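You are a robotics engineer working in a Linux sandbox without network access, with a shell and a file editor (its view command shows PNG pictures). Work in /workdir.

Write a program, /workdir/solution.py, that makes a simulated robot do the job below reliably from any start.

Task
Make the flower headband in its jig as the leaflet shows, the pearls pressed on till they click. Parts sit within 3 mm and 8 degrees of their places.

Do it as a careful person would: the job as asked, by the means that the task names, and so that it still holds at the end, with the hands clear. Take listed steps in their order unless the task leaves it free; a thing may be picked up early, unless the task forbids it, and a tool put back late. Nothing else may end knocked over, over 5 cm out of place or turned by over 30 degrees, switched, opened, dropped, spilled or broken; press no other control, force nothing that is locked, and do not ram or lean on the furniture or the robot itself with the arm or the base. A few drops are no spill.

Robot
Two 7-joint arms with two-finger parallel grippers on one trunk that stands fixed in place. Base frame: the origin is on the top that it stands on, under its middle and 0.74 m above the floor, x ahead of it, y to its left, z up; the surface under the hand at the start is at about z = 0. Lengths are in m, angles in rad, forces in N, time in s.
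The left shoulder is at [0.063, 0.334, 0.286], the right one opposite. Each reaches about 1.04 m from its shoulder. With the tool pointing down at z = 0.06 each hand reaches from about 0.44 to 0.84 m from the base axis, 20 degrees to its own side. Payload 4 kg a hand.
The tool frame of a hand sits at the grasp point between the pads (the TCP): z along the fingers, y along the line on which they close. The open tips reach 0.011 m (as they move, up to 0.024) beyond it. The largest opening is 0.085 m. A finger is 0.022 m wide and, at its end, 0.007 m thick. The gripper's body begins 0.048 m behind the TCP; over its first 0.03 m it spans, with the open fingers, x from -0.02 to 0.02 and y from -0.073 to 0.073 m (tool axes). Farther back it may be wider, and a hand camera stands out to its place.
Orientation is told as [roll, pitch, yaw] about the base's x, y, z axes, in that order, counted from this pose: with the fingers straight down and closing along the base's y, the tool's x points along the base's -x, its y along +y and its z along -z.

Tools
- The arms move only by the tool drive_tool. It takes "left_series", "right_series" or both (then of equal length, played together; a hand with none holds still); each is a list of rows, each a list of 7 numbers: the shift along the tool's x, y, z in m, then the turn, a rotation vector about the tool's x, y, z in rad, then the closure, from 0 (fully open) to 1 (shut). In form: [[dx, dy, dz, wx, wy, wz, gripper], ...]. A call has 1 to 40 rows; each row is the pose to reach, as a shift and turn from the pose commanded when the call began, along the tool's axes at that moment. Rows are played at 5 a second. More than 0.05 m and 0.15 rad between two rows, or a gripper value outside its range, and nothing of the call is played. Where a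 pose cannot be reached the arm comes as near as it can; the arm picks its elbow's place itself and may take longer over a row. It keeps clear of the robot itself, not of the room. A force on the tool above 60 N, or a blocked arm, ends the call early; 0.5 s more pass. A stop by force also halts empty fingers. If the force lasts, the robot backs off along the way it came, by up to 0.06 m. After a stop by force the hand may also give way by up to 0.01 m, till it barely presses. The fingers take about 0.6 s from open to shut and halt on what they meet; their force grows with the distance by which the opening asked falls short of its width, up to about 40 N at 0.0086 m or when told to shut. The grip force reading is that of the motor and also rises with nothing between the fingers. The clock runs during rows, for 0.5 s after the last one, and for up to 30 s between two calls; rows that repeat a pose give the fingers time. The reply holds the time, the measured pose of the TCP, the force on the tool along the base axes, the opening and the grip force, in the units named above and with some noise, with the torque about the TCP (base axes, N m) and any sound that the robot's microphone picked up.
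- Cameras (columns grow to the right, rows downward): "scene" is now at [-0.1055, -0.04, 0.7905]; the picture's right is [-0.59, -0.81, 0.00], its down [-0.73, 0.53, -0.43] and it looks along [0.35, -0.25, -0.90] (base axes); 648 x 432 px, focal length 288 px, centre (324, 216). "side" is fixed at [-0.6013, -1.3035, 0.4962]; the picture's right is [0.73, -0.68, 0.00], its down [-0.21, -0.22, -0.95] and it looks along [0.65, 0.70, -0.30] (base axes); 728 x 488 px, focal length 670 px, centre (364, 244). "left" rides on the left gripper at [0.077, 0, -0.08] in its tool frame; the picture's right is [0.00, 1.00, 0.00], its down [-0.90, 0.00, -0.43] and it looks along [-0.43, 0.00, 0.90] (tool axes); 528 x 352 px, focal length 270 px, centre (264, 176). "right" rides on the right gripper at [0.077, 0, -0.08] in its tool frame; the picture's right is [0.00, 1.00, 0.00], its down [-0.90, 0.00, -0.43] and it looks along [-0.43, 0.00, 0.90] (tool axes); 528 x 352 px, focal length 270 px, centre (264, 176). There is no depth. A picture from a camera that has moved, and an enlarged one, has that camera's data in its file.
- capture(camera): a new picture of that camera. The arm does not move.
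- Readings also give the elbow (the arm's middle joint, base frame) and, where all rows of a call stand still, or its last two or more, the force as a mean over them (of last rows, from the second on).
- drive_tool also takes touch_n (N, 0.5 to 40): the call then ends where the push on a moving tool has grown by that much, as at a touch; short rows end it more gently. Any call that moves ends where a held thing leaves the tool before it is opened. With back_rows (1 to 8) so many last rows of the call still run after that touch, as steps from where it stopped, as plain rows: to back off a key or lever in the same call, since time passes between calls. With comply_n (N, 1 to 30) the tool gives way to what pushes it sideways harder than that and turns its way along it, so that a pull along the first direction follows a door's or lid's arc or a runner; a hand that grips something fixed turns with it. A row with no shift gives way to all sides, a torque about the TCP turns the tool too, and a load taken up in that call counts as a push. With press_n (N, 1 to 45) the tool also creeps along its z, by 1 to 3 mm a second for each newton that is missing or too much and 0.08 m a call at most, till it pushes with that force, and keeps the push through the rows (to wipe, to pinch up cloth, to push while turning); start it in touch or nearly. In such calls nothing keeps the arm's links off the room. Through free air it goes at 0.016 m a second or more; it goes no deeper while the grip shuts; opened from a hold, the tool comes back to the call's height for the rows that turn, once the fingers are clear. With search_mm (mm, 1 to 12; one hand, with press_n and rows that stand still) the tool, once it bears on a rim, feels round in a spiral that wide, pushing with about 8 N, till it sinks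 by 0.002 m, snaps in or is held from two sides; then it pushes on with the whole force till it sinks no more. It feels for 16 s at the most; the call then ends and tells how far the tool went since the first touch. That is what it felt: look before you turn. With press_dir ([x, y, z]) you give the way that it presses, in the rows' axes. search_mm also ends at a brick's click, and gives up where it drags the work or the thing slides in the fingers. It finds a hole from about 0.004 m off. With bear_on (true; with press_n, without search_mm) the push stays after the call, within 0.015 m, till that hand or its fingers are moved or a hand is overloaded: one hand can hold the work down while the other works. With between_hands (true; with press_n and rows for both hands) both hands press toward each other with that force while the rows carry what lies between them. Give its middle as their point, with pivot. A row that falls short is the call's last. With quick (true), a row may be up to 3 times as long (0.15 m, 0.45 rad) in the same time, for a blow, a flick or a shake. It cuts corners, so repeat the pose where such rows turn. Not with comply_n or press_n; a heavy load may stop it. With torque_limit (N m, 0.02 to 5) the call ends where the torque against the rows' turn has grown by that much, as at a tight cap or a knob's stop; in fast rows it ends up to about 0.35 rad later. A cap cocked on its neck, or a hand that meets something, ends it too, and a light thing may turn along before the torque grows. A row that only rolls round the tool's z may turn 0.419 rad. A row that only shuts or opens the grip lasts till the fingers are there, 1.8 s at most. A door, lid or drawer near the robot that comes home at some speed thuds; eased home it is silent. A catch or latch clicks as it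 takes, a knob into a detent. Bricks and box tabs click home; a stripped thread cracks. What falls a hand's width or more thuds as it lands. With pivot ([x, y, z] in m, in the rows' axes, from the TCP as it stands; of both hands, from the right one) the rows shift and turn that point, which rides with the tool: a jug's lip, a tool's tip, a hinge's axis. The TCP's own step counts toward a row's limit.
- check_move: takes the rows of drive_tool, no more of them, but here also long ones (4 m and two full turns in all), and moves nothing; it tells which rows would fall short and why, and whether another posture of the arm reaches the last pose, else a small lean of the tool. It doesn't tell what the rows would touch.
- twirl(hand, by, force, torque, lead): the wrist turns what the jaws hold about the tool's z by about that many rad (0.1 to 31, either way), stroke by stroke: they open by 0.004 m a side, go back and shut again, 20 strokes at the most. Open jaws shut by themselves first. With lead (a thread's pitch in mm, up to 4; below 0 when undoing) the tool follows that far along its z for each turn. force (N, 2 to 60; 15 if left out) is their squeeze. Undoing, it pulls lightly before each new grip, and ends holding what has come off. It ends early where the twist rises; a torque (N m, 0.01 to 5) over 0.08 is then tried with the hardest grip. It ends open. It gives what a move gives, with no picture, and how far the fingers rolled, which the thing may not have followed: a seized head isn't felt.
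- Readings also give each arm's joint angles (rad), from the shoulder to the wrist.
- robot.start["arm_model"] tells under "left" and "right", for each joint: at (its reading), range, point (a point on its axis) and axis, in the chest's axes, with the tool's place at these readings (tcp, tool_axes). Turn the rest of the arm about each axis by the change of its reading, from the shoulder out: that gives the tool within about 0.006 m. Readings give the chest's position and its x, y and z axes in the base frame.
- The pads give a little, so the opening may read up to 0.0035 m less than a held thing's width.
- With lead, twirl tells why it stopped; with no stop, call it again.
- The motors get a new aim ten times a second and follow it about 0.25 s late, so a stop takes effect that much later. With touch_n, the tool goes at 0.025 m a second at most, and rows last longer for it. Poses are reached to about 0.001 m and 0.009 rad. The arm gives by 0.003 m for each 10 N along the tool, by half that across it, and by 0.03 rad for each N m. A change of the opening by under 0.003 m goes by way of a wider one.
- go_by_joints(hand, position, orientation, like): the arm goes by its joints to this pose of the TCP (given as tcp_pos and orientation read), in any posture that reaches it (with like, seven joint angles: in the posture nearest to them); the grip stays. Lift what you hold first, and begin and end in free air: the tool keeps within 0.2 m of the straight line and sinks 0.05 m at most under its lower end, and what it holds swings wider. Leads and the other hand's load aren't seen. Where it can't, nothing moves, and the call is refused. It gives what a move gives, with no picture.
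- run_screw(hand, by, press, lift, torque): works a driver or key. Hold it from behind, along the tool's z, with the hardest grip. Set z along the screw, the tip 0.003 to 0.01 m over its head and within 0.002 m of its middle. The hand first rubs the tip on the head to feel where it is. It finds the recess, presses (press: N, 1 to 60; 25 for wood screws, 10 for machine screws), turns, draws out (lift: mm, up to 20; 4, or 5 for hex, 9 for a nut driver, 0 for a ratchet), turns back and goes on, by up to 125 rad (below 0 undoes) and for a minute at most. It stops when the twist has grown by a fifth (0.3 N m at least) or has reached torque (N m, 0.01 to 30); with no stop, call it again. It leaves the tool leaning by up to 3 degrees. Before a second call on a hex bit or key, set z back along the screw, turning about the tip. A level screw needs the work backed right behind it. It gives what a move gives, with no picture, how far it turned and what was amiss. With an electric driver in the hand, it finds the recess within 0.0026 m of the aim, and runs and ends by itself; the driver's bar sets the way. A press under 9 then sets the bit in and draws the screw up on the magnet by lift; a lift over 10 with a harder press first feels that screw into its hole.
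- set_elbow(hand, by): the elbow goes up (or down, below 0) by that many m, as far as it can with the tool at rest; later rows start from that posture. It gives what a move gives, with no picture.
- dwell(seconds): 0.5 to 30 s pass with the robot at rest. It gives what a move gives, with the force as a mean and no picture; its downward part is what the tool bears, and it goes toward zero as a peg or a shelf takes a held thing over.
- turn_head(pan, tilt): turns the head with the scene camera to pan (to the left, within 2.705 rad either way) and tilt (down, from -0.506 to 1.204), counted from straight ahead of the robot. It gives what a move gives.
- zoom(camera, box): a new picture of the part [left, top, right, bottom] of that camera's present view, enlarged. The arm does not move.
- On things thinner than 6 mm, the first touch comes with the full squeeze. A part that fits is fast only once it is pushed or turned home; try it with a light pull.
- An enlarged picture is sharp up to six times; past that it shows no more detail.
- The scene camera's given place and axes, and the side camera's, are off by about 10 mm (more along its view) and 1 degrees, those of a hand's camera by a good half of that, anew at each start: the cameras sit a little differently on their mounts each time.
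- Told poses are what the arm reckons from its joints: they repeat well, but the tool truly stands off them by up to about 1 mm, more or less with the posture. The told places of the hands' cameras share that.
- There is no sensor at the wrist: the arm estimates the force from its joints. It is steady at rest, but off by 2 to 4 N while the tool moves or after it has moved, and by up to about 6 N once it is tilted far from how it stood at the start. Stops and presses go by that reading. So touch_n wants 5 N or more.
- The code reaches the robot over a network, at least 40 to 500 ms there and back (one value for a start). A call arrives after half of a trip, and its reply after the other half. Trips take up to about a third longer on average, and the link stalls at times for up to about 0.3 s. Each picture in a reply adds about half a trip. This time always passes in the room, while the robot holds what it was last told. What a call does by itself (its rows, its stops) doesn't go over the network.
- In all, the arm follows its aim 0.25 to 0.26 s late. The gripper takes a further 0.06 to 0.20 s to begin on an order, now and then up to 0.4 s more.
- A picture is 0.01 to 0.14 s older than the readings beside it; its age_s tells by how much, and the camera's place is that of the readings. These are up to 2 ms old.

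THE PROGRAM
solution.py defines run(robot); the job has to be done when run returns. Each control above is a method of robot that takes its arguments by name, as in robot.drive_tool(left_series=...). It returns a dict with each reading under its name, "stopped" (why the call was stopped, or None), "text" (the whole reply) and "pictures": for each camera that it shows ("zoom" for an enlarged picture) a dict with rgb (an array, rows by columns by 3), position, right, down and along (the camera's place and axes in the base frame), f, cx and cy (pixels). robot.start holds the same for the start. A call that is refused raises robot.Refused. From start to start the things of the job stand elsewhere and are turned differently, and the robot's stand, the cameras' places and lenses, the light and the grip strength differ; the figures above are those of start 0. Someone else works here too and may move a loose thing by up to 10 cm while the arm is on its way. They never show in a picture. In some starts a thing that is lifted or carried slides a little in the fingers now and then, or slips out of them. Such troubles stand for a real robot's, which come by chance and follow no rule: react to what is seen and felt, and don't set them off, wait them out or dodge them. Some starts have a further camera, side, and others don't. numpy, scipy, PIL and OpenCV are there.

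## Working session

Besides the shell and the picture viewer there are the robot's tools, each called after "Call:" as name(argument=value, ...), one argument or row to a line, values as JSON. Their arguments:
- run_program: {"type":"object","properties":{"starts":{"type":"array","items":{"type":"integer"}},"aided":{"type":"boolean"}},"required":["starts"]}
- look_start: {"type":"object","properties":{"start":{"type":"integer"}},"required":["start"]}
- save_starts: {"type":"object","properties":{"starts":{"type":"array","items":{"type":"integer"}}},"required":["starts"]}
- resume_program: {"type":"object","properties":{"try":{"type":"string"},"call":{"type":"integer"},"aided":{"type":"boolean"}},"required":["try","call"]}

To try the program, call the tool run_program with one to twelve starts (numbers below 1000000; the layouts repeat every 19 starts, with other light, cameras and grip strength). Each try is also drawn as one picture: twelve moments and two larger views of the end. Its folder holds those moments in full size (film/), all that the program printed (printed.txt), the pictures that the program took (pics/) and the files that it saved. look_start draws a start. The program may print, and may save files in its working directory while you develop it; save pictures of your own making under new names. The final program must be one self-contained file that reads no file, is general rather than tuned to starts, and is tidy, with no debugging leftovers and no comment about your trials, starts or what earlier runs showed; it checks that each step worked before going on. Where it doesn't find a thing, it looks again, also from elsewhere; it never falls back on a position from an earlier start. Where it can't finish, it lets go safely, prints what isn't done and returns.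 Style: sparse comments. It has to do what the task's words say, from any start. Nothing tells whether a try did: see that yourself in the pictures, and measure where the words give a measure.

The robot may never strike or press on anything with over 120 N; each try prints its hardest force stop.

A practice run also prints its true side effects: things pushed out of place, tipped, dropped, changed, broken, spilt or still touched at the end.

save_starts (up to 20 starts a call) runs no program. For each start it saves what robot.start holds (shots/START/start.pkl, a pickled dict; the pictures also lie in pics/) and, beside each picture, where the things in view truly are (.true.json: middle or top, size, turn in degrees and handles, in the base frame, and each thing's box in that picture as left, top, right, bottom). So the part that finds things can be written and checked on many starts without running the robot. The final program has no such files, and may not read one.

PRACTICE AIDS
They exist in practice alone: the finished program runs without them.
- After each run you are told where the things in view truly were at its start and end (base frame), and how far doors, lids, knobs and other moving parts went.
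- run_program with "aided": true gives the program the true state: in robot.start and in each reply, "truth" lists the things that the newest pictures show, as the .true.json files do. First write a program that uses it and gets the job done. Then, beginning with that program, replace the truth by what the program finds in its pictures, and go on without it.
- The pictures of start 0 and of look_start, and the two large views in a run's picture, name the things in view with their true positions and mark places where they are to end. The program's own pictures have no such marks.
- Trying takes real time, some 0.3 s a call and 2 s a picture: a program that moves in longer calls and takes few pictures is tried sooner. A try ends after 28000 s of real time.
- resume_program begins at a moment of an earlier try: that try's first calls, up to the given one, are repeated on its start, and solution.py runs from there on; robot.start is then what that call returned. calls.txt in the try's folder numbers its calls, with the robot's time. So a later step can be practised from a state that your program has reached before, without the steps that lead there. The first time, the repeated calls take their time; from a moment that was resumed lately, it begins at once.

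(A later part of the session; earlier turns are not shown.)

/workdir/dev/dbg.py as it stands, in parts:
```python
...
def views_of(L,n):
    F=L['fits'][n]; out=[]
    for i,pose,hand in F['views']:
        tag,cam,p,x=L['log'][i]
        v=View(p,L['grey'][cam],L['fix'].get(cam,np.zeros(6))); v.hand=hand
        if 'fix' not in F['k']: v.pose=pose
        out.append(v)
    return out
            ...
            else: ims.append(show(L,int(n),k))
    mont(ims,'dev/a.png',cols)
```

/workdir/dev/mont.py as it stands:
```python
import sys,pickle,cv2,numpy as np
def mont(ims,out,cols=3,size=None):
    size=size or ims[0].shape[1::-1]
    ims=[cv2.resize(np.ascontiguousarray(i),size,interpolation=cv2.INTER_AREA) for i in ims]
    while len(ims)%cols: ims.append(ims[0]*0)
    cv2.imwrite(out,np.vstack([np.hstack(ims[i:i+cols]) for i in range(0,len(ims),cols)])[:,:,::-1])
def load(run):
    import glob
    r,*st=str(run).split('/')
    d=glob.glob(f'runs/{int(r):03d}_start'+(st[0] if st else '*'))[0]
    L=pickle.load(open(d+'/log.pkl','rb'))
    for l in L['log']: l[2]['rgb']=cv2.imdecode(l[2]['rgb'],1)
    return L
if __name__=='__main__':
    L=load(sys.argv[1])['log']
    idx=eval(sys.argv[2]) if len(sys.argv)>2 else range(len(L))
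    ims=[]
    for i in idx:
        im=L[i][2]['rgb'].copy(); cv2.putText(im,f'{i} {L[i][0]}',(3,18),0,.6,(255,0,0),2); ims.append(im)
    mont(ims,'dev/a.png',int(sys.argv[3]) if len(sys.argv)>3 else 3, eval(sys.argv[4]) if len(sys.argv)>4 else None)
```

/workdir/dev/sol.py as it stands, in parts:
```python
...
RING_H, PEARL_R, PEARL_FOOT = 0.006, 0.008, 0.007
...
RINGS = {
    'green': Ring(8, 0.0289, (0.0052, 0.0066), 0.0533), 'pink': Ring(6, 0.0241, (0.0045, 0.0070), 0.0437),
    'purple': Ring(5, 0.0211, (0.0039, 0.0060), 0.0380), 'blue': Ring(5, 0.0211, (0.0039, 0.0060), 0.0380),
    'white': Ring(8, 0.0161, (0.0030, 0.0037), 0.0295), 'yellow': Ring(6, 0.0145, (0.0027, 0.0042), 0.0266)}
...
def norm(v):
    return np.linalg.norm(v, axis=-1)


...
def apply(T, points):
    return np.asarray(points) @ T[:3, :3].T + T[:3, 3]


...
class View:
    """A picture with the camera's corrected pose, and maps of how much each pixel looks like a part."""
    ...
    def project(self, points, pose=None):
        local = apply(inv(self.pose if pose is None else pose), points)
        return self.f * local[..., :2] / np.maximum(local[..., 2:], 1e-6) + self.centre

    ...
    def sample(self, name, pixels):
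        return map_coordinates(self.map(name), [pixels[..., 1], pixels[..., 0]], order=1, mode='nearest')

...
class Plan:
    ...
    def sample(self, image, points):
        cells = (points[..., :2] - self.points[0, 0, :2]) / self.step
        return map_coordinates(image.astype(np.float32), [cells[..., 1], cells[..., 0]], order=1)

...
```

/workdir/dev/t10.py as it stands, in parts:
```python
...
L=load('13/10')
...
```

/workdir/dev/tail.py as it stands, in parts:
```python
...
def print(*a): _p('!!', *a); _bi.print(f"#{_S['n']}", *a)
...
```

Call:
run_program(
  starts=[19,21,24,25,27,32,33,35],
  aided=true,
)

```text
start 19: the program ran to its end; ended at 762 s after 507 calls; force stops 0; side effects: none; picture: runs/019_start19/film.png
truly, at the start (base frame, m): headband middle [0.228, -0.189, 0.019], turned 165.0 degrees; leaf ring middle [0.179, -0.692, 0.023], turned -118.0 degrees; large petal ring middle [0.087, -0.72, 0.023], turned -118.0 degrees; small petal ring middle [0.211, -0.632, 0.023], turned -118.0 degrees; medium petal ring middle [0.15, -0.6, 0.023], turned -118.0 degrees; small petal ring middle [0.148, -0.752, 0.023], turned -118.0 degrees; medium petal ring middle [0.27, -0.663, 0.023], turned -118.0 degrees; small petal ring middle [0.118, -0.66, 0.023], turned -118.0 degrees; snap pearl middle [0.404, -0.217, 0.027], turned 88.0 degrees; snap pearl middle [0.403, -0.267, 0.027], turned 88.0 degrees; snap pearl middle [0.401, -0.317, 0.027], turned 88.0 degrees; petal board middle [0.177, -0.691, 0.013], turned -118.0 degrees; screw finial middle [0.382, 0.015, 0.03], turned 90.0 degrees; round bead middle [0.382, 0.065, 0.028], turned -90.0 degrees; barrel bead middle [0.334, 0.015, 0.028], turned -90.0 degrees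; round bead middle [0.382, 0.115, 0.028], turned -90.0 degrees
truly, at the end (base frame, m): headband middle [0.292, -0.475, 0.031], turned -90.0 degrees; leaf ring middle [0.179, -0.692, 0.023], turned -118.0 degrees; large petal ring middle [0.087, -0.72, 0.023], turned -118.0 degrees; small petal ring middle [0.211, -0.632, 0.023], turned -118.0 degrees; medium petal ring middle [0.15, -0.6, 0.023], turned -118.0 degrees; small petal ring middle [0.148, -0.752, 0.023], turned -118.0 degrees; medium petal ring middle [0.27, -0.663, 0.023], turned -118.0 degrees; small petal ring middle [0.347, -0.475, 0.029], turned -29.0 degrees; snap pearl middle [0.404, -0.217, 0.027], turned 88.0 degrees; snap pearl middle [0.266, -0.475, 0.019], turned 41.0 degrees; snap pearl middle [0.401, -0.317, 0.027], turned 88.0 degrees
 -2.69  13.21] tilt 90 (true 90, off [ 0.41 -0.36  0.21])
#113 dragged yellow at [-11.03  -2.69  13.21] tilt 90 (true 0, off [-1.59  1.64 10.21]) way [0.87 0.49 0.  ]
#121 found yellow at [-9.18 -4.85  3.  ] tilt 0 (true 0, off [ 0.27 -0.51  0.  ])
#143 ROLL yellow 0 lean -12->45 short 0.009 press 9 -> (57, (0.0, 0.0, 22.0)) (55, (3.0, 0.0, 22.0)) 0
#147 found yellow at [-9.03 -0.44  3.  ] tilt 0 (true 0, off [ 0.39 -0.09  0.  ])
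#170 ROLL yellow 0 lean -12->45 short 0.009 press 5 -> (57, (0.0, 0.0, 23.0)) (57, (0.0, -0.0, 23.0)) 0
#174 found yellow at [-10.18   2.06   3.  ] tilt 0 (true 0, off [0.22 0.4  0.  ])
#183 trouble yellow it slipped out of the fingers
#192 found yellow at [-14.09   3.36   3.  ] tilt 0 (true 0, off [0.31 0.67 0.  ])
#214 ROLL yellow 0 lean -12->55 short 0.0025 press 5 -> (67, (-0.0, 0.0, 22.0)) (116, (3.0, 0.0, 21.0)) None
#218 found yellow at [-25.32  -5.7    3.  ] tilt 0
#240 ROLL yellow None lean -18->45 short 0.0025 press 5 -> (117, (0.0, 0.0, 23.0)) (66, (4.0, -0.0, 22.0)) 0
#244 found yellow at [-23.06 -12.11   3.  ] tilt 0 (true 0, off [0.44 0.13 0.  ])
#291 ROLL pearl 0 by 133 short 0.0025 press 9 -> (1, (-1.0, 0.0, 17.0)) (1, (-0.0, 1.0, 18.0)) 0
#304 found pearl at [-11.44   4.35   7.  ] tilt 0 (true 0, off [-0.05  0.68  0.  ])
#325 ROLL pearl 0 by 100 short 0.009 press 9 -> (1, (5.0, -0.0, 18.0)) (1, (5.0, 0.0, 18.0)) 0
#338 found pearl at [-7.81 -0.45  7.  ] tilt 0 (true 0, off [ 0.62 -0.09  0.  ])
#361 ROLL pearl 0 by 100 short 0.0012 press 9 -> (0, (5.0, 0.0, 19.0)) (0, (5.0, 1.0, 18.0)) 0
#374 found pearl at [-7.39 -1.81  7.  ] tilt 0 (true 0, off [0.05 0.55 0.  ])
#396 ROLL pearl 0 by 180 short 0.009 press 5 -> (0, (5.0, -0.0, 19.0)) (0, (4.0, 1.0, 18.0)) 0
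#409 found pearl at [-6.02 -0.73  7.  ] tilt 0 (true 0, off [0.4  0.64 0.  ])
#432 ROLL pearl 0 by 180 short 0.0012 press 9 -> (0, (5.0, 0.0, 18.0)) (0, (5.0, 0.0, 18.0)) 0
#445 found pearl at [-4.47 -0.58  7.  ] tilt 0 (true 0, off [-0.05 -0.2   0.  ])
#468 ROLL pearl 0 by 180 short 0.0012 press 5 -> (0, (5.0, -0.0, 19.0)) (0, (5.0, 0.0, 18.0)) 0
#481 found pearl at [-5.11  0.28  7.  ] tilt 0 (true 0, off [0.3  0.65 0.  ])
#504 ROLL pearl 0 by 180 short 0.0012 press 9 -> (0, (5.0, -0.0, 19.0)) (0, (5.0, 0.0, 18.0)) 0
#507 SCORE ban 0.6/0/-0/0; blu 146.5/-6/-28/0; pur 248.6/-6/-28/0; gre 275.4/-6/17/0; yel 56.6/-6/1/0; yel 58.4/-6/1/0; pin 358.2/-12/-28/0; whi 1.0/-12/16/0; pea 80.0/-26/0/0; pea 80.5/-26/0/0; pea 81.4/-32/0/0
#507 END todo=10 real=1292s cpu=53s

start 21: the program ran to its end; ended at 733 s after 489 calls; force stops 0; side effects: none; picture: runs/019_start21/film.png
truly, at the start (base frame, m): headband middle [0.204, -0.163, 0.019], turned -158.0 degrees; leaf ring middle [0.193, -0.685, 0.023], turned -120.0 degrees; large petal ring middle [0.099, -0.71, 0.023], turned -120.0 degrees; small petal ring middle [0.227, -0.626, 0.023], turned -120.0 degrees; medium petal ring middle [0.167, -0.592, 0.023], turned -120.0 degrees; small petal ring middle [0.159, -0.744, 0.023], turned -120.0 degrees; medium petal ring middle [0.285, -0.66, 0.023], turned -120.0 degrees; small petal ring middle [0.133, -0.651, 0.023], turned -120.0 degrees; snap pearl middle [0.497, -0.204, 0.027], turned 62.0 degrees; snap pearl middle [0.473, -0.248, 0.027], turned 62.0 degrees; snap pearl middle [0.45, -0.292, 0.027], turned 62.0 degrees; petal board middle [0.19, -0.684, 0.013], turned -120.0 degrees; screw finial middle [0.382, 0.015, 0.03], turned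 90.0 degrees; round bead middle [0.382, 0.065, 0.028], turned -90.0 degrees; barrel bead middle [0.334, 0.015, 0.028], turned -90.0 degrees; round bead middle [0.382, 0.115, 0.028], turned -90.0 degrees
truly, at the end (base frame, m): headband middle [0.293, -0.475, 0.031], turned -90.0 degrees; leaf ring middle [0.193, -0.685, 0.023], turned -120.0 degrees; large petal ring middle [0.099, -0.71, 0.023], turned -120.0 degrees; small petal ring middle [0.227, -0.626, 0.023], turned -120.0 degrees; medium petal ring middle [0.167, -0.592, 0.023], turned -120.0 degrees; small petal ring middle [0.159, -0.744, 0.023], turned -120.0 degrees; medium petal ring middle [0.285, -0.66, 0.023], turned -120.0 degrees; small petal ring middle [0.348, -0.475, 0.029], turned -150.0 degrees; snap pearl middle [0.497, -0.204, 0.027], turned 62.0 degrees; snap pearl middle [0.261, -0.475, 0.019], turned 16.0 degrees; snap pearl middle [0.45, -0.292, 0.027], turned 62.0 degrees
ff [0.17 0.34 0.5 ])
#100 dragged yellow at [-6.92 -0.33 13.5 ] tilt 90 (true 0, off [-6.83 -6.66 10.5 ]) way [0.71 0.71 0.  ]
#108 found yellow at [-0.52  6.95  3.  ] tilt 0 (true 0, off [-0.43  0.63  0.  ])
#118 trouble yellow it slipped out of the fingers
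#127 found yellow at [-6.85 11.54  3.  ] tilt 0 (true 0, off [0.23 0.21 0.  ])
#149 ROLL yellow 0 lean -18->45 short 0.0025 press 5 -> (63, (0.0, 0.0, 23.0)) (88, (3.0, 1.0, 24.0)) 90
#162 found yellow at [-14.51  -1.13  13.42] tilt 90 (true 90, off [-0.41  0.54  0.42])
#168 dragged yellow at [-14.51  -1.13  13.42] tilt 90 (true 0, off [-6.41 -5.46 10.42]) way [0.71 0.71 0.  ]
#176 found yellow at [-8.68  4.17  3.  ] tilt 0 (true 0, off [-0.59 -0.17  0.  ])
#198 ROLL yellow 0 lean -12->45 short 0.0025 press 9 -> (57, (-0.0, 0.0, 23.0)) (102, (2.0, 0.0, 21.0)) 90
#211 found yellow at [-7.63 -2.3  13.42] tilt 90 (true 90, off [0.47 0.37 0.42])
#217 dragged yellow at [-7.63 -2.3  13.42] tilt 90 (true 0, off [-4.53 -4.63 10.42]) way [0.71 0.71 0.  ]
#225 found yellow at [-3.1   3.01  3.  ] tilt 0 (true 0, off [-0.01  0.69  0.  ])
#271 ROLL pearl 0 by 133 short 0.009 press 5 -> (0, (0.0, 0.0, 18.0)) (0, (-0.0, -0.0, 18.0)) 0
#284 found pearl at [-13.08   5.17   7.  ] tilt 0 (true 0, off [0.01 0.83 0.  ])
#306 ROLL pearl 0 by 180 short 0.0012 press 5 -> (0, (6.0, 0.0, 19.0)) (0, (6.0, 1.0, 18.0)) 0
#319 found pearl at [-8.56 -0.75  7.  ] tilt 0 (true 0, off [-0.46 -0.08  0.  ])
#342 ROLL pearl 0 by 133 short 0.0012 press 5 -> (0, (5.0, 1.0, 18.0)) (0, (5.0, 1.0, 18.0)) 0
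#355 found pearl at [-15.44   0.06   7.  ] tilt 0 (true 0, off [-0.34  0.72  0.  ])
#378 ROLL pearl 0 by 180 short 0.0012 press 5 -> (0, (5.0, 0.0, 19.0)) (0, (6.0, -0.0, 18.0)) 0
#391 found pearl at [-8.96 -0.65  7.  ] tilt 0 (true 0, off [0.13 0.02 0.  ])
#414 ROLL pearl 0 by 133 short 0.0012 press 5 -> (0, (4.0, 0.0, 19.0)) (1, (5.0, 1.0, 18.0)) 0
#427 found pearl at [-15.64   0.6    7.  ] tilt 0 (true 0, off [-0.55  0.26  0.  ])
#450 ROLL pearl 0 by 180 short 0.0025 press 5 -> (1, (5.0, 0.0, 17.0)) (0, (5.0, 0.0, 18.0)) 0
#463 found pearl at [-6.75 -0.35  7.  ] tilt 0 (true 0, off [0.35 0.33 0.  ])
#486 ROLL pearl 0 by 100 short 0.0025 press 9 -> (1, (5.0, 0.0, 18.0)) (0, (6.0, 0.0, 18.0)) 0
#489 SCORE ban 1.1/0/-0/0; blu 138.3/-6/-30/0; pur 233.3/-6/-30/0; gre 261.1/-6/15/0; yel 57.3/-6/-0/0; yel 58.7/-6/-0/0; pin 342.2/-12/30/0; whi 1.2/-12/-15/0; pea 83.4/-26/0/0; pea 84.2/-26/0/0; pea 86.1/-32/0/0
#489 END todo=10 real=1274s cpu=67s

start 24: the program ran to its end; ended at 705 s after 538 calls; force stops 0; side effects: none; picture: runs/019_start24/film.png
truly, at the start (base frame, m): headband middle [0.235, 0.299, 0.019], turned -4.0 degrees; leaf ring middle [0.159, -0.142, 0.023], turned -87.0 degrees; large petal ring middle [0.093, -0.213, 0.023], turned -87.0 degrees; small petal ring middle [0.156, -0.074, 0.023], turned -87.0 degrees; medium petal ring middle [0.087, -0.077, 0.023], turned -87.0 degrees; small petal ring middle [0.162, -0.21, 0.023], turned -87.0 degrees; medium petal ring middle [0.223, -0.071, 0.023], turned -87.0 degrees; small petal ring middle [0.09, -0.145, 0.023], turned -87.0 degrees; snap pearl middle [0.36, 0.332, 0.027], turned 90.0 degrees; snap pearl middle [0.36, 0.282, 0.027], turned 90.0 degrees; snap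 pearl middle [0.36, 0.232, 0.027], turned 90.0 degrees; leaflet middle [0.54, 0.073, 0.133], turned -87.0 degrees; leaflet middle [0.563, 0.83, 0.133], turned -90.0 degrees; pearl board middle [0.36, 0.282, 0.012], turned -90.0 degrees; bead board middle [0.26, 0.615, 0.013], turned -90.0 degrees; petal board middle [0.156, -0.142, 0.013], turned -87.0 degrees
truly, at the end (base frame, m): headband middle [0.243, 0.075, 0.031], turned -90.0 degrees; leaf ring middle [0.159, -0.142, 0.023], turned -87.0 degrees; large petal ring middle [0.093, -0.213, 0.023], turned -87.0 degrees; small petal ring middle [0.156, -0.074, 0.023], turned -87.0 degrees; medium petal ring middle [0.298, 0.075, 0.029], turned -162.0 degrees; small petal ring middle [0.162, -0.21, 0.023], turned -87.0 degrees; medium petal ring middle [0.223, -0.071, 0.023], turned -87.0 degrees; small petal ring middle [0.09, -0.145, 0.023], turned -87.0 degrees; snap pearl middle [0.36, 0.332, 0.027], turned 90.0 degrees; snap pearl middle [0.206, 0.078, 0.019], turned 31.0 degrees; snap pearl middle [0.36, 0.232, 0.027], turned 90.0 degrees; screw finial middle [0.188, 0.615, 0.03], turned 90.0 degrees; round bead middle [0.188, 0.565, 0.028], turned -90.0 degrees
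ue 180, off [-1.78  0.61  0.  ])
#155 trouble purple the fingers met something
#163 found purple at [-31.24   7.37   3.  ] tilt 0 (true 180, off [-1.58  0.12  0.  ])
#170 trouble purple the fingers met something
#178 found purple at [-31.29   7.47   3.  ] tilt 0 (true 180, off [-1.63  0.22  0.  ])
#200 ROLL purple 180 lean -12->45 short 0.0012 press 9 -> (180, (-10.0, -1.0, 36.0)) (180, (11.0, -0.0, 41.0)) 180
#204 found purple at [ 4.81 -3.23  3.  ] tilt 0 (true 180, off [-0.62  0.22  0.  ])
#226 ROLL purple 180 lean -18->55 short 0.0012 press 9 -> (107, (-0.0, 0.0, 24.0)) (66, (11.0, 0.0, 18.0)) 0
#230 found purple at [-23.88   3.97   3.  ] tilt 0 (true 0, off [-1.25  0.66  0.  ])
#252 ROLL purple 0 lean -12->55 short 0.0012 press 9 -> (67, (1.0, 0.0, 23.0)) (82, (11.0, 0.0, 18.0)) 90
#265 found purple at [-17.09  -5.1   19.09] tilt 90 (true 90, off [-0.54  0.53  0.09])
#271 dragged purple at [-17.09  -5.1   19.09] tilt 90 (true 61, off [-10.54   2.53   1.09]) way [ 0.97 -0.25  0.  ]
#279 found purple at [-2.83 -8.8   3.  ] tilt 0 (true 0, off [-1.31  0.71  0.  ])
#325 ROLL pearl 0 by 100 short 0.009 press 5 -> (0, (-1.0, -1.0, 18.0)) (1, (-1.0, -0.0, 18.0)) 0
#338 found pearl at [-10.64   0.99   7.  ] tilt 0 (true 0, off [-1.03  0.56  0.  ])
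#360 ROLL pearl 0 by 133 short 0.0012 press 9 -> (0, (0.0, 0.0, 17.0)) (0, (12.0, 1.0, 17.0)) 0
#373 found pearl at [-1.66  1.56  7.  ] tilt 0 (true 0, off [-1.05  0.06  0.  ])
#395 ROLL pearl 0 by 100 short 0.0012 press 9 -> (0, (-1.0, -0.0, 18.0)) (0, (-2.0, -0.0, 16.0)) 0
#408 found pearl at [-7.24  0.1   7.  ] tilt 0 (true 0, off [-0.65  0.64  0.  ])
#430 ROLL pearl 0 by 133 short 0.0012 press 9 -> (0, (1.0, 0.0, 18.0)) (0, (5.0, 0.0, 17.0)) 0
#443 found pearl at [-9.08  0.71  7.  ] tilt 0 (true 0, off [-0.48  0.27  0.  ])
#465 ROLL pearl 0 by 133 short 0.0012 press 5 -> (0, (-1.0, 0.0, 18.0)) (0, (-0.0, -0.0, 17.0)) 0
#478 found pearl at [-14.55   1.     7.  ] tilt 0 (true 0, off [-0.94  0.61  0.  ])
#500 ROLL pearl 0 by 133 short 0.0025 press 5 -> (0, (0.0, 1.0, 18.0)) (0, (1.0, 1.0, 17.0)) 0
#513 found pearl at [-14.12   0.25   7.  ] tilt 0 (true 0, off [-0.52  0.85  0.  ])
#534 ROLL pearl 0 by 133 short 0.009 press 9 -> (1, (-1.0, 0.0, 18.0)) (0, (-1.0, -0.0, 17.0)) 0
#538 SCORE ban 2.8/-0/0/0; blu 57.9/-0/0/0; pur 59.4/-0/0/0; gre 257.1/-6/3/0; yel 152.1/-12/3/0; yel 235.5/-12/3/0; pin 352.8/-12/3/0; whi 204.8/-18/3/0; pea 87.4/-26/0/0; pea 85.7/-26/0/0; pea 89.6/-32/0/0
#538 END todo=10 real=1259s cpu=61s

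start 25: the program ran to its end; ended at 747 s after 529 calls; force stops 0; side effects: none; picture: runs/019_start25/film.png
truly, at the start (base frame, m): headband middle [0.031, -0.169, 0.019], turned -139.0 degrees; leaf ring middle [0.388, -0.39, 0.023], turned -40.0 degrees; large petal ring middle [0.396, -0.486, 0.023], turned -40.0 degrees; small petal ring middle [0.336, -0.346, 0.023], turned -40.0 degrees; medium petal ring middle [0.292, -0.399, 0.023], turned -40.0 degrees; small petal ring middle [0.44, -0.433, 0.023], turned -40.0 degrees; medium petal ring middle [0.379, -0.295, 0.023], turned -40.0 degrees; small petal ring middle [0.344, -0.443, 0.023], turned -40.0 degrees; snap pearl middle [0.053, 0.149, 0.027], turned 148.0 degrees; snap pearl middle [0.096, 0.123, 0.027], turned 148.0 degrees; snap pearl middle [0.138, 0.096, 0.027], turned 148.0 degrees; leaflet middle [0.393, 0.151, 0.133], turned -54.0 degrees; petal board middle [0.386, -0.392, 0.013], turned -40.0 degrees
truly, at the end (base frame, m): headband middle [0.259, -0.13, 0.031], turned -45.0 degrees; leaf ring middle [0.388, -0.39, 0.023], turned -40.0 degrees; large petal ring middle [0.396, -0.486, 0.023], turned -40.0 degrees; small petal ring middle [0.336, -0.346, 0.023], turned -40.0 degrees; medium petal ring middle [0.292, -0.399, 0.023], turned -40.0 degrees; small petal ring middle [0.44, -0.433, 0.023], turned -40.0 degrees; medium petal ring middle [0.379, -0.295, 0.023], turned -40.0 degrees; small petal ring middle [0.298, -0.091, 0.029], turned -45.0 degrees; snap pearl middle [0.053, 0.149, 0.027], turned 148.0 degrees; snap pearl middle [0.096, 0.123, 0.027], turned 148.0 degrees; snap pearl middle [0.242, -0.152, 0.019], turned -151.0 degrees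; leaflet middle [0.393, 0.151, 0.133], turned -54.0 degrees
19 -10.51  10.37]) way [ 0.5   0.87 -0.  ]
#136 found yellow at [-7.27  4.75  3.  ] tilt 0 (true 0, off [-0.25  0.6   0.  ])
#159 ROLL yellow 0 lean -12->55 short 0.0025 press 9 -> (67, (-1.0, 1.0, 24.0)) (81, (4.0, 1.0, 22.0)) 90
#172 found yellow at [-7.1   6.65 13.07] tilt 90 (true 90, off [-0.48  1.06  0.07])
#178 dragged yellow at [-7.1   6.65 13.07] tilt 90 (true 0, off [-7.48  1.06 10.07]) way [ 0.71 -0.71  0.  ]
#186 found yellow at [-1.53  1.32  3.  ] tilt 0 (true 0, off [0.23 1.23 0.  ])
#209 ROLL yellow 0 lean -12->55 short 0.0025 press 9 -> (67, (-0.0, 1.0, 23.0)) (79, (4.0, 0.0, 22.0)) 90
#222 found yellow at [-6.94  9.12 12.8 ] tilt 90 (true 90, off [-0.11  0.92 -0.2 ])
#228 dragged yellow at [-6.94  9.12 12.8 ] tilt 90 (true 0, off [-8.11  0.92  9.8 ]) way [ 0.71 -0.71  0.  ]
#236 found yellow at [-1.49  3.54  3.  ] tilt 0 (true 0, off [-0.31  0.83  0.  ])
#259 ROLL yellow 0 lean -18->55 short 0.0025 press 9 -> (73, (-1.0, 1.0, 25.0)) (106, (5.0, 1.0, 23.0)) 180
#263 found yellow at [-15.51   7.97   3.  ] tilt 0 (true 180, off [-0.35  1.05  0.  ])
#313 ROLL pearl 0 by 180 short 0.0012 press 9 -> (0, (0.0, 1.0, 18.0)) (0, (1.0, 0.0, 18.0)) 0
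#326 found pearl at [-5.97  0.13  7.  ] tilt 0 (true 0, off [-1.06  0.25  0.  ])
#351 ROLL pearl 0 by 100 short 0.0012 press 9 -> (0, (0.0, 1.0, 17.0)) (0, (-0.0, 1.0, 18.0)) 0
#364 found pearl at [-8.23 -1.43  7.  ] tilt 0 (true 0, off [-0.56  0.54  0.  ])
#386 ROLL pearl 0 by 133 short 0.0012 press 5 -> (0, (-0.0, -1.0, 18.0)) (0, (-1.0, -1.0, 17.0)) 0
#399 found pearl at [-13.65   3.65   7.  ] tilt 0 (true 0, off [0.02 1.31 0.  ])
#421 ROLL pearl 0 by 133 short 0.0012 press 5 -> (0, (-1.0, 1.0, 18.0)) (0, (-0.0, 1.0, 18.0)) 0
#434 found pearl at [-13.6    5.99   7.  ] tilt 0 (true 0, off [-0.6   0.99  0.  ])
#456 ROLL pearl 0 by 100 short 0.0012 press 5 -> (1, (0.0, -2.0, 17.0)) (0, (0.0, -1.0, 17.0)) 0
#469 found pearl at [-10.63   1.23   7.  ] tilt 0 (true 0, off [-0.14  0.73  0.  ])
#491 ROLL pearl 0 by 100 short 0.0012 press 5 -> (0, (-0.0, 0.0, 18.0)) (1, (0.0, 1.0, 18.0)) 0
#504 found pearl at [-8.95  1.32  7.  ] tilt 0 (true 0, off [-0.02  0.98  0.  ])
#526 ROLL pearl 0 by 180 short 0.0025 press 9 -> (0, (-1.0, -1.0, 18.0)) (0, (-0.0, -1.0, 17.0)) 0
#529 SCORE ban 1.0/-0/-0/0; blu 162.7/-6/5/0; pur 264.1/-6/5/0; gre 313.2/-6/5/0; yel 56.8/-6/-0/180; yel 58.3/-6/-0/180; pin 407.9/-12/5/0; whi 0.9/-12/-0/180; pea 78.7/-26/0/0; pea 84.4/-26/0/0; pea 83.2/-32/0/0
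#529 END todo=10 real=1358s cpu=73s

start 27: the program ran to its end; ended at 699 s after 486 calls; force stops 0; side effects: none; picture: runs/019_start27/film.png
truly, at the start (base frame, m): headband middle [0.19, -0.104, 0.019], turned 43.0 degrees; leaf ring middle [0.238, -0.635, 0.023], turned -115.0 degrees; large petal ring middle [0.147, -0.668, 0.023], turned -115.0 degrees; small petal ring middle [0.267, -0.574, 0.023], turned -115.0 degrees; medium petal ring middle [0.204, -0.545, 0.023], turned -115.0 degrees; small petal ring middle [0.21, -0.697, 0.023], turned -115.0 degrees; medium petal ring middle [0.328, -0.602, 0.023], turned -115.0 degrees; small petal ring middle [0.176, -0.606, 0.023], turned -115.0 degrees; snap pearl middle [0.432, -0.095, 0.027], turned 96.0 degrees; snap pearl middle [0.437, -0.144, 0.027], turned 96.0 degrees; snap pearl middle [0.442, -0.194, 0.027], turned 96.0 degrees; pearl board middle [0.437, -0.144, 0.012], turned -84.0 degrees; screw finial middle [0.382, 0.115, 0.03], turned 90.0 degrees; barrel bead middle [0.334, 0.115, 0.028], turned -90.0 degrees; spacer bead middle [0.286, 0.115, 0.024], turned -90.0 degrees; round bead middle [0.382, 0.165, 0.028], turned -90.0 degrees
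truly, at the end (base frame, m): headband middle [0.292, -0.375, 0.031], turned -90.0 degrees; leaf ring middle [0.239, -0.634, 0.023], turned -115.0 degrees; large petal ring middle [0.348, -0.375, 0.029], turned 89.0 degrees; small petal ring middle [0.268, -0.573, 0.023], turned -115.0 degrees; medium petal ring middle [0.206, -0.544, 0.023], turned -115.0 degrees; small petal ring middle [0.211, -0.696, 0.023], turned -115.0 degrees; medium petal ring middle [0.329, -0.601, 0.023], turned -115.0 degrees; small petal ring middle [0.177, -0.605, 0.023], turned -115.0 degrees; snap pearl middle [0.432, -0.095, 0.027], turned 96.0 degrees; snap pearl middle [0.437, -0.144, 0.027], turned 96.0 degrees; snap pearl middle [0.264, -0.374, 0.019], turned 75.0 degrees
#93 straightened band jig
#123 trouble pink the fingers did not get it
#137 trouble pink the fingers did not get it
#151 trouble pink the fingers did not get it
#166 trouble pink the fingers did not get it
#180 trouble pink the fingers did not get it
#194 trouble pink the fingers did not get it
#212 trouble pink it slipped out of the fingers
#227 found pink at [-145.83 -332.28   -2.42] tilt 17 (true 17, off [ 1.03 -1.09  0.58])
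#274 ROLL pearl 0 by 133 short 0.0012 press 5 -> (0, (4.0, 0.0, 19.0)) (0, (5.0, 1.0, 16.0)) 0
#287 found pearl at [-13.46   2.89   7.  ] tilt 0 (true 0, off [ 0.98 -0.14  0.  ])
#309 ROLL pearl 0 by 100 short 0.0012 press 9 -> (0, (4.0, -0.0, 19.0)) (0, (3.0, 0.0, 16.0)) 0
#322 found pearl at [-8.33 -0.87  7.  ] tilt 0 (true 0, off [1.11 0.09 0.  ])
#344 ROLL pearl 0 by 180 short 0.0012 press 5 -> (0, (5.0, -0.0, 19.0)) (0, (4.0, -0.0, 16.0)) 0
#357 found pearl at [-7.17 -0.25  7.  ] tilt 0 (true 0, off [ 1.27 -0.3   0.  ])
#378 ROLL pearl 0 by 180 short 0.009 press 5 -> (0, (5.0, 0.0, 19.0)) (0, (5.0, -1.0, 18.0)) 0
#391 found pearl at [-8.44 -1.    7.  ] tilt 0 (true 0, off [ 1.   -0.04  0.  ])
#413 ROLL pearl 0 by 180 short 0.0025 press 5 -> (0, (3.0, -1.0, 19.0)) (0, (3.0, -0.0, 16.0)) 0
#426 found pearl at [-7.68 -1.08  7.  ] tilt 0 (true 0, off [ 1.75 -0.13  0.  ])
#448 ROLL pearl 0 by 100 short 0.0012 press 9 -> (0, (4.0, -0.0, 19.0)) (0, (4.0, -0.0, 16.0)) 0
#461 found pearl at [-7.96 -0.02  7.  ] tilt 0 (true 0, off [ 1.48 -0.06  0.  ])
#483 ROLL pearl 0 by 180 short 0.0012 press 5 -> (0, (4.0, -0.0, 20.0)) (0, (4.0, -0.0, 16.0)) 0
#486 SCORE ban 1.4/-0/0/0; blu 167.0/-6/-25/0; pur 253.1/-6/-25/0; gre 281.0/-6/20/0; yel 155.8/-12/-25/0; yel 258.1/-12/-25/0; pin 0.5/-6/-1/0; whi 213.5/-18/20/0; pea 83.2/-26/0/0; pea 81.8/-26/0/0; pea 84.4/-32/0/0
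#486 END todo=10 real=1239s cpu=59s

start 32: the program ran to its end; ended at 983 s after 569 calls; force stops 0; side effects: none; picture: runs/019_start32/film.png
truly, at the start (base frame, m): headband middle [0.288, 0.393, 0.019], turned -78.0 degrees; leaf ring middle [0.217, -0.148, 0.023], turned -77.0 degrees; large petal ring middle [0.165, -0.229, 0.023], turned -77.0 degrees; small petal ring middle [0.202, -0.082, 0.023], turned -77.0 degrees; medium petal ring middle [0.135, -0.097, 0.023], turned -77.0 degrees; small petal ring middle [0.232, -0.214, 0.023], turned -77.0 degrees; medium petal ring middle [0.267, -0.067, 0.023], turned -77.0 degrees; small petal ring middle [0.15, -0.163, 0.023], turned -77.0 degrees; snap pearl middle [0.425, 0.405, 0.027], turned 107.0 degrees; snap pearl middle [0.439, 0.357, 0.027], turned 107.0 degrees; snap pearl middle [0.454, 0.309, 0.027], turned 107.0 degrees; screw finial middle [0.382, 0.615, 0.03], turned 90.0 degrees; leaflet middle [0.504, 0.034, 0.133], turned -96.0 degrees; barrel bead middle [0.334, 0.615, 0.028], turned -90.0 degrees; pearl board middle [0.439, 0.357, 0.012], turned -73.0 degrees; round bead middle [0.382, 0.665, 0.028], turned -90.0 degrees
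truly, at the end (base frame, m): headband middle [0.293, 0.125, 0.031], turned -89.0 degrees; leaf ring middle [0.217, -0.148, 0.023], turned -77.0 degrees; large petal ring middle [0.165, -0.229, 0.023], turned -77.0 degrees; small petal ring middle [0.348, 0.126, 0.029], turned 46.0 degrees; medium petal ring middle [0.135, -0.097, 0.023], turned -77.0 degrees; small petal ring middle [0.232, -0.214, 0.023], turned -77.0 degrees; medium petal ring middle [0.267, -0.067, 0.023], turned -77.0 degrees; small petal ring middle [0.15, -0.163, 0.023], turned -77.0 degrees; snap pearl middle [0.26, 0.125, 0.019], turned 52.0 degrees; snap pearl middle [0.439, 0.357, 0.027], turned 107.0 degrees; snap pearl middle [0.454, 0.309, 0.027], turned 107.0 degrees
e 0, off [ 0.46 -0.52  0.  ])
#161 ROLL white 0 lean -12->45 short 0.0012 press 9 -> (56, (-1.0, -0.0, 23.0)) (42, (2.0, -0.0, 22.0)) 0
#165 found white at [1.18 2.21 3.  ] tilt 0 (true 0, off [-0.64 -0.22  0.  ])
#187 ROLL white 0 lean -12->45 short 0.0025 press 5 -> (57, (1.0, -0.0, 23.0)) (60, (2.0, -0.0, 22.0)) 0
#191 found white at [-3.76  4.89  3.  ] tilt 0 (true 0, off [-0.58  0.46  0.  ])
#205 trouble white it slipped out of the fingers
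#238 found white at [ 69.82 -27.09  10.16] tilt 31 (true 149, off [-0.05  0.36 -0.84])
#245 dragged white at [ 69.82 -27.09  10.16] tilt 31 (true 180, off [-8.05  2.36  7.16]) way [ 0.87 -0.5   0.  ]
#262 found white at [ 77.19 -29.2    3.  ] tilt 0 (true 180, off [-0.68  0.25  0.  ])
#274 trouble white the fingers met something
#282 found white at [ 77.52 -29.92   3.  ] tilt 0 (true 180, off [-0.35 -0.48  0.  ])
#293 dragged white at [ 77.52 -29.92   3.  ] tilt 0 (true 180, off [-15.35   7.52   0.  ]) way [ 0.87 -0.5   0.  ]
#301 found white at [ 92.86 -38.43   3.  ] tilt 0 (true 180, off [-0.03 -0.01  0.  ])
#351 ROLL pearl 0 by 180 short 0.0012 press 5 -> (0, (-1.0, -1.0, 18.0)) (0, (-1.0, -0.0, 18.0)) 0
#364 found pearl at [-8.08  0.51  7.  ] tilt 0 (true 0, off [ 0.09 -0.91  0.  ])
#386 ROLL pearl 0 by 180 short 0.0025 press 9 -> (0, (0.0, -1.0, 18.0)) (1, (-1.0, -1.0, 17.0)) 0
#399 found pearl at [-5.62 -0.2   7.  ] tilt 0 (true 0, off [ 0.55 -0.63  0.  ])
#422 ROLL pearl 0 by 133 short 0.0012 press 5 -> (0, (-0.0, -0.0, 17.0)) (0, (-0.0, -1.0, 17.0)) 0
#435 found pearl at [-14.07   0.05   7.  ] tilt 0 (true 0, off [ 0.1  -0.36  0.  ])
#458 ROLL pearl 0 by 100 short 0.0012 press 9 -> (0, (-0.0, -1.0, 17.0)) (0, (0.0, -1.0, 18.0)) 0
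#471 found pearl at [-8.75 -0.23  7.  ] tilt 0 (true 0, off [ 0.43 -0.65  0.  ])
#494 ROLL pearl 0 by 100 short 0.0012 press 9 -> (0, (-1.0, -0.0, 18.0)) (0, (-1.0, -1.0, 18.0)) 0
#507 found pearl at [-8.11 -0.44  7.  ] tilt 0 (true 0, off [ 0.06 -0.86  0.  ])
#530 ROLL pearl 0 by 100 short 0.0025 press 5 -> (1, (-0.0, -1.0, 18.0)) (1, (-0.0, -1.0, 17.0)) 0
#543 found pearl at [-10.2   -0.07   7.  ] tilt 0 (true 0, off [-0.02 -0.49  0.  ])
#565 ROLL pearl 0 by 100 short 0.009 press 5 -> (0, (0.0, -1.0, 17.0)) (0, (-0.0, -1.0, 18.0)) 0
#569 SCORE ban 0.8/-0/1/0; blu 149.9/-6/13/0; pur 251.9/-6/13/0; gre 301.9/-6/13/0; yel 59.4/-6/16/180; yel 56.6/-6/16/180; pin 397.6/-12/13/0; whi 1.8/-12/1/180; pea 84.9/-26/0/0; pea 84.4/-26/0/0; pea 87.2/-32/0/0
#569 END todo=10 real=1579s cpu=94s

start 33: the program ran to its end; ended at 784 s after 552 calls; force stops 0; side effects: none; picture: runs/019_start33/film.png
truly, at the start (base frame, m): headband middle [0.181, -0.009, 0.019], turned 119.0 degrees; leaf ring middle [0.255, -0.511, 0.023], turned -95.0 degrees; large petal ring middle [0.181, -0.573, 0.023], turned -95.0 degrees; small petal ring middle [0.261, -0.444, 0.023], turned -95.0 degrees; medium petal ring middle [0.192, -0.438, 0.023], turned -95.0 degrees; small petal ring middle [0.25, -0.579, 0.023], turned -95.0 degrees; medium petal ring middle [0.328, -0.449, 0.023], turned -95.0 degrees; small petal ring middle [0.187, -0.506, 0.023], turned -95.0 degrees; snap pearl middle [0.443, -0.03, 0.027], turned 82.0 degrees; snap pearl middle [0.436, -0.079, 0.027], turned 82.0 degrees; snap pearl middle [0.429, -0.129, 0.027], turned 82.0 degrees; pearl board middle [0.436, -0.079, 0.012], turned -98.0 degrees; leaflet middle [0.588, -0.303,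 0.133], turned -90.0 degrees; screw finial middle [0.382, 0.215, 0.03], turned 90.0 degrees; petal board middle [0.252, -0.511, 0.013], turned -95.0 degrees; barrel bead middle [0.334, 0.215, 0.028], turned -90.0 degrees
truly, at the end (base frame, m): headband middle [0.291, -0.275, 0.031], turned -90.0 degrees; leaf ring middle [0.255, -0.511, 0.023], turned -95.0 degrees; large petal ring middle [0.181, -0.573, 0.023], turned -95.0 degrees; small petal ring middle [0.346, -0.275, 0.029], turned 44.0 degrees; medium petal ring middle [0.192, -0.438, 0.023], turned -95.0 degrees; small petal ring middle [0.25, -0.579, 0.023], turned -95.0 degrees; medium petal ring middle [0.328, -0.449, 0.023], turned -95.0 degrees; small petal ring middle [0.187, -0.506, 0.023], turned -95.0 degrees; snap pearl middle [0.265, -0.277, 0.019], turned 91.0 degrees; snap pearl middle [0.436, -0.079, 0.027], turned 82.0 degrees; snap pearl middle [0.429, -0.129, 0.027], turned 82.0 degrees
#147 dragged white at [-11.98   5.26  14.17] tilt 90 (true 0, off [-8.87 13.11 11.17]) way [ 0.71 -0.71 -0.  ]
#155 found white at [-3.92 -8.51  3.  ] tilt 0 (true 0, off [-0.81 -0.66  0.  ])
#174 trouble white no way to its place
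#190 found white at [-7.45  0.11  3.  ] tilt 0 (true 0, off [-0.34 -0.04  0.  ])
#212 ROLL white 0 lean -12->55 short 0.0025 press 9 -> (67, (-1.0, -1.0, 23.0)) (98, (3.0, -1.0, 22.0)) 90
#225 found white at [-4.73  3.52 14.27] tilt 90 (true 90, off [-0.62  0.37 -0.73])
#231 dragged white at [-4.73  3.52 14.27] tilt 90 (true 53, off [-5.62  8.37  0.27]) way [ 0.5  -0.87 -0.  ]
#239 found white at [-0.52 -9.42  3.  ] tilt 0 (true 0, off [-0.41 -0.58  0.  ])
#261 ROLL white 0 lean -18->45 short 0.009 press 5 -> (64, (-1.0, -1.0, 25.0)) (64, (-1.0, -1.0, 25.0)) 0
#265 found white at [-3.6  -4.91  3.  ] tilt 0 (true 0, off [-0.49 -0.06  0.  ])
#287 ROLL white 0 lean -18->55 short 0.0025 press 5 -> (73, (-0.0, -1.0, 24.0)) (120, (4.0, 0.0, 25.0)) 180
#291 found white at [-19.54   3.91   3.  ] tilt 0 (true 180, off [-0.43 -0.23  0.  ])
#338 ROLL pearl 0 by 180 short 0.0012 press 9 -> (0, (-1.0, -0.0, 18.0)) (0, (-2.0, -0.0, 18.0)) 0
#351 found pearl at [-6.39 -2.38  7.  ] tilt 0 (true 0, off [-0.28  0.47  0.  ])
#373 ROLL pearl 0 by 180 short 0.0025 press 5 -> (0, (-1.0, 0.0, 18.0)) (0, (-0.0, 0.0, 18.0)) 0
#386 found pearl at [-9.01 -1.01  7.  ] tilt 0 (true 0, off [ 0.1  -0.16  0.  ])
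#408 ROLL pearl 0 by 180 short 0.0025 press 5 -> (0, (-0.0, -1.0, 18.0)) (0, (-1.0, -0.0, 18.0)) 0
#421 found pearl at [-10.27  -1.09   7.  ] tilt 0 (true 0, off [-0.16 -0.24  0.  ])
#443 ROLL pearl 0 by 100 short 0.0012 press 9 -> (0, (-1.0, -0.0, 18.0)) (0, (-1.0, -1.0, 18.0)) 0
#456 found pearl at [-7.12 -1.45  7.  ] tilt 0 (true 0, off [-0.01 -0.6   0.  ])
#478 ROLL pearl 0 by 100 short 0.0012 press 9 -> (0, (-0.0, 0.0, 18.0)) (0, (-0.0, -0.0, 18.0)) 0
#491 found pearl at [-6.67 -0.51  7.  ] tilt 0 (true 0, off [-0.56  0.34  0.  ])
#513 ROLL pearl 0 by 100 short 0.0012 press 9 -> (0, (1.0, -0.0, 18.0)) (0, (0.0, -0.0, 18.0)) 0
#526 found pearl at [-8.   -1.51  7.  ] tilt 0 (true 0, off [-0.89  0.34  0.  ])
#548 ROLL pearl 0 by 180 short 0.0025 press 9 -> (0, (-0.0, 0.0, 18.0)) (0, (0.0, -0.0, 18.0)) 0
#552 SCORE ban 1.1/0/0/0; blu 120.4/-6/-5/0; pur 227.3/-6/-5/0; gre 253.2/-6/-5/0; yel 57.4/-6/14/180; yel 57.1/-6/14/180; pin 341.0/-12/-5/0; whi 1.1/-12/-1/180; pea 79.5/-26/0/0; pea 82.0/-26/0/0; pea 82.1/-32/0/0
#552 END todo=10 real=1388s cpu=70s

start 35: the program ran to its end; ended at 745 s after 554 calls; force stops 0; side effects: none; picture: runs/019_start35/film.png
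truly, at the start (base frame, m): headband middle [0.134, -0.161, 0.019], turned -55.0 degrees; leaf ring middle [0.327, -0.658, 0.023], turned -90.0 degrees; large petal ring middle [0.258, -0.726, 0.023], turned -90.0 degrees; small petal ring middle [0.326, -0.59, 0.023], turned -90.0 degrees; medium petal ring middle [0.257, -0.59, 0.023], turned -90.0 degrees; small petal ring middle [0.327, -0.726, 0.023], turned -90.0 degrees; medium petal ring middle [0.393, -0.589, 0.023], turned -90.0 degrees; small petal ring middle [0.258, -0.658, 0.023], turned -90.0 degrees; snap pearl middle [0.462, -0.112, 0.027], turned 66.0 degrees; snap pearl middle [0.441, -0.158, 0.027], turned 66.0 degrees; snap pearl middle [0.42, -0.203, 0.027], turned 66.0 degrees; pearl board middle [0.441, -0.158, 0.012], turned -114.0 degrees; petal board middle [0.324, -0.658, 0.013], turned -90.0 degrees; screw finial middle [0.382, 0.115, 0.03], turned 90.0 degrees; round bead middle [0.382, 0.165, 0.028], turned -90.0 degrees; barrel bead middle [0.334, 0.115, 0.028], turned -90.0 degrees
truly, at the end (base frame, m): headband middle [0.291, -0.375, 0.031], turned -90.0 degrees; leaf ring middle [0.327, -0.658, 0.023], turned -90.0 degrees; large petal ring middle [0.258, -0.726, 0.023], turned -90.0 degrees; small petal ring middle [0.346, -0.375, 0.029], turned 135.0 degrees; medium petal ring middle [0.257, -0.59, 0.023], turned -90.0 degrees; small petal ring middle [0.327, -0.726, 0.023], turned -90.0 degrees; medium petal ring middle [0.393, -0.589, 0.023], turned -90.0 degrees; small petal ring middle [0.258, -0.658, 0.023], turned -90.0 degrees; snap pearl middle [0.462, -0.112, 0.027], turned 66.0 degrees; snap pearl middle [0.262, -0.375, 0.019], turned 55.0 degrees; snap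 pearl middle [0.42, -0.203, 0.027], turned 66.0 degrees
gers
#143 found white at [-25.75 160.66  -9.  ] tilt 0 (true 180, off [ 0.2  -0.85  0.  ])
#172 ROLL white 180 lean -18->45 short 0.0012 press 9 -> (180, (-5.0, 2.0, 35.0)) (180, (8.0, 1.0, 39.0)) 180
#176 found white at [-12.94 -10.73   3.  ] tilt 0 (true 180, off [ 0.26 -0.22  0.  ])
#202 ROLL white 180 lean -12->45 short 0.0025 press 9 -> (123, (0.0, 1.0, 22.0)) (106, (3.0, -0.0, 21.0)) 180
#206 found white at [-15.7   -7.43   3.  ] tilt 0 (true 180, off [-0.51 -0.92  0.  ])
#229 ROLL white 180 lean -18->55 short 0.0012 press 5 -> (107, (0.0, 1.0, 24.0)) (180, (6.0, -0.0, 49.0)) 180
#233 found white at [ -8.63 -20.52   3.  ] tilt 0 (true 180, off [-0.42  0.    0.  ])
#259 ROLL white 180 lean -12->45 short 0.0025 press 9 -> (123, (-0.0, -1.0, 22.0)) (113, (4.0, -0.0, 20.0)) 180
#267 found white at [-7.66 -7.17  3.  ] tilt 0 (true 180, off [-0.47 -0.65  0.  ])
#290 ROLL white 180 lean -12->55 short 0.0012 press 9 -> (113, (-1.0, -0.0, 22.0)) (107, (6.0, 0.0, 20.0)) 180
#294 found white at [ -3.13 -10.06   3.  ] tilt 0 (true 180, off [ 0.07 -0.53  0.  ])
#341 ROLL pearl 0 by 100 short 0.0012 press 9 -> (0, (5.0, -0.0, 19.0)) (0, (4.0, 0.0, 19.0)) 0
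#354 found pearl at [-9.95  0.74  7.  ] tilt 0 (true 0, off [ 0.23 -0.74  0.  ])
#376 ROLL pearl 0 by 100 short 0.0012 press 5 -> (0, (5.0, -0.0, 18.0)) (0, (5.0, -0.0, 18.0)) 0
#389 found pearl at [-11.98  -0.12   7.  ] tilt 0 (true 0, off [ 0.2 -0.6  0. ])
#411 ROLL pearl 0 by 100 short 0.0012 press 5 -> (0, (5.0, -1.0, 18.0)) (0, (5.0, -1.0, 18.0)) 0
#424 found pearl at [-11.77   0.01   7.  ] tilt 0 (true 0, off [ 0.41 -0.47  0.  ])
#446 ROLL pearl 0 by 133 short 0.0025 press 9 -> (0, (4.0, -0.0, 19.0)) (1, (4.0, -1.0, 18.0)) 0
#459 found pearl at [-14.72  -1.22   7.  ] tilt 0 (true 0, off [ 0.47 -0.71  0.  ])
#481 ROLL pearl 0 by 100 short 0.0012 press 9 -> (0, (4.0, -0.0, 19.0)) (0, (4.0, -1.0, 18.0)) 0
#494 found pearl at [-10.65  -0.36   7.  ] tilt 0 (true 0, off [-0.47 -0.84  0.  ])
#516 ROLL pearl 0 by 180 short 0.0025 press 5 -> (0, (4.0, -1.0, 19.0)) (0, (4.0, -1.0, 19.0)) 0
#529 found pearl at [-8.93  0.58  7.  ] tilt 0 (true 0, off [ 0.25 -0.9   0.  ])
#551 ROLL pearl 0 by 100 short 0.0012 press 5 -> (0, (4.0, -0.0, 19.0)) (0, (7.0, -1.0, 18.0)) 0
#554 SCORE ban 1.3/-0/-0/0; blu 173.7/-6/-0/0; pur 275.5/-6/-0/0; gre 283.4/-6/-0/0; yel 57.6/-6/-15/180; yel 56.9/-6/-15/180; pin 361.8/-12/-0/0; whi 1.2/-12/-0/180; pea 83.4/-26/0/0; pea 82.8/-26/0/0; pea 85.2/-32/0/0
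#554 END todo=10 real=1299s cpu=48s
```

```bash
cd /workdir; export OMP_NUM_THREADS=1; cat > dev/y2.py <<'E'
# bench of ring views with known face
from dbg import *
import glob,re
NAMES={'green':'leaf ring','pink':'large petal ring','white':'small petal ring','yellow':'small petal ring','blue':'medium petal ring','purple':'medium petal ring'}
B=[]
for d in sorted(glob.glob('runs/01[5679]_*')):
    r=f"{int(d[5:8])}/{d.split('start')[1]}"
    try: L=load(r)
    except Exception as e: print(d,e); continue
    seen=set()
    for n,F in enumerate(L['fits']):
        if F['kind'] not in RINGS or F['who']!='inspect' or not F['out'][1]: continue
        i=F['views'][0][0]
        if i is None: continue
        p=F['out'][0]; T=[t for t in L['log'][i][3]['truth'] if t['name']==NAMES[F['kind']]]
        if not T: continue
        t=min(T,key=lambda t:norm(np.array(t['centre'])-p[:3,3]))
        if norm(np.array(t['centre'])-p[:3,3])>0.006: continue
        key=(F['kind'],tuple(np.round(t['centre'],3)),t['tilt'])
        if key in seen: continue
        seen.add(key)
        v=views_of(L,n)[0]; tag,cam,pic,x=L['log'][i]
        B.append(dict(r=r,n=n,kind=F['kind'],pose=p,tilt=t['tilt'],pic={**pic,'rgb':cv2.imencode('.png',pic['rgb'])[1]},grey=L['grey'][cam],vp=v.pose,hand=v.hand,z=t['centre'][2]))
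pickle.dump(B,open('dev/faces.pkl','wb'))
import collections
print(collections.Counter((b['kind'],b['tilt']>90) for b in B))
E
python3 dev/y2.py; cat > dev/fb.py <<'E'
from dbg import *
B=pickle.load(open('dev/faces.pkl','rb'))
def view_of(b):
    v=View({**b['pic'],'rgb':cv2.imdecode(b['pic']['rgb'],-1)},b['grey']); v.pose=b['vp']; v.hand=b['hand']; return v
def face(b,half=0.011,step=0.0001):
    v=view_of(b); x,y=np.meshgrid(*[np.arange(-half,half,step)]*2)
    px=v.project(apply(b['pose'],np.stack([x,y,0*x+RING_H/2],-1)))
    return np.clip(np.stack([v.sample(k,px)**2 for k in range(3)],-1)*160,0,255).astype(np.uint8)
E
cat > dev/y3.py <<'E'
from fb import *
ims=[]
for k in RINGS:
    up=[b for b in B if b['kind']==k and b['tilt']<5 and abs(b['z']-.023)>.002][:2]; dn=[b for b in B if b['kind']==k and b['tilt']>150][:3]
    up+= [b for b in B if b['kind']==k and b['tilt']<5][:5-len(up)-len(dn)]
    for b in up+dn:
        im=face(b).copy(); cv2.putText(im,f"{b['r']} {b['tilt']}",(3,14),0,.45,(255,0,0),1); ims.append(im)
mont(ims,'dev/a.png',5)
E
python3 dev/y3.py
```

```text
Counter({('yellow', False): 147, ('green', False): 79, ('pink', False): 64, ('white', False): 58, ('blue', False): 57, ('purple', False): 50, ('yellow', True): 19, ('white', True): 15, ('pink', True): 3, ('blue', True): 3, ('purple', True): 2})
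```

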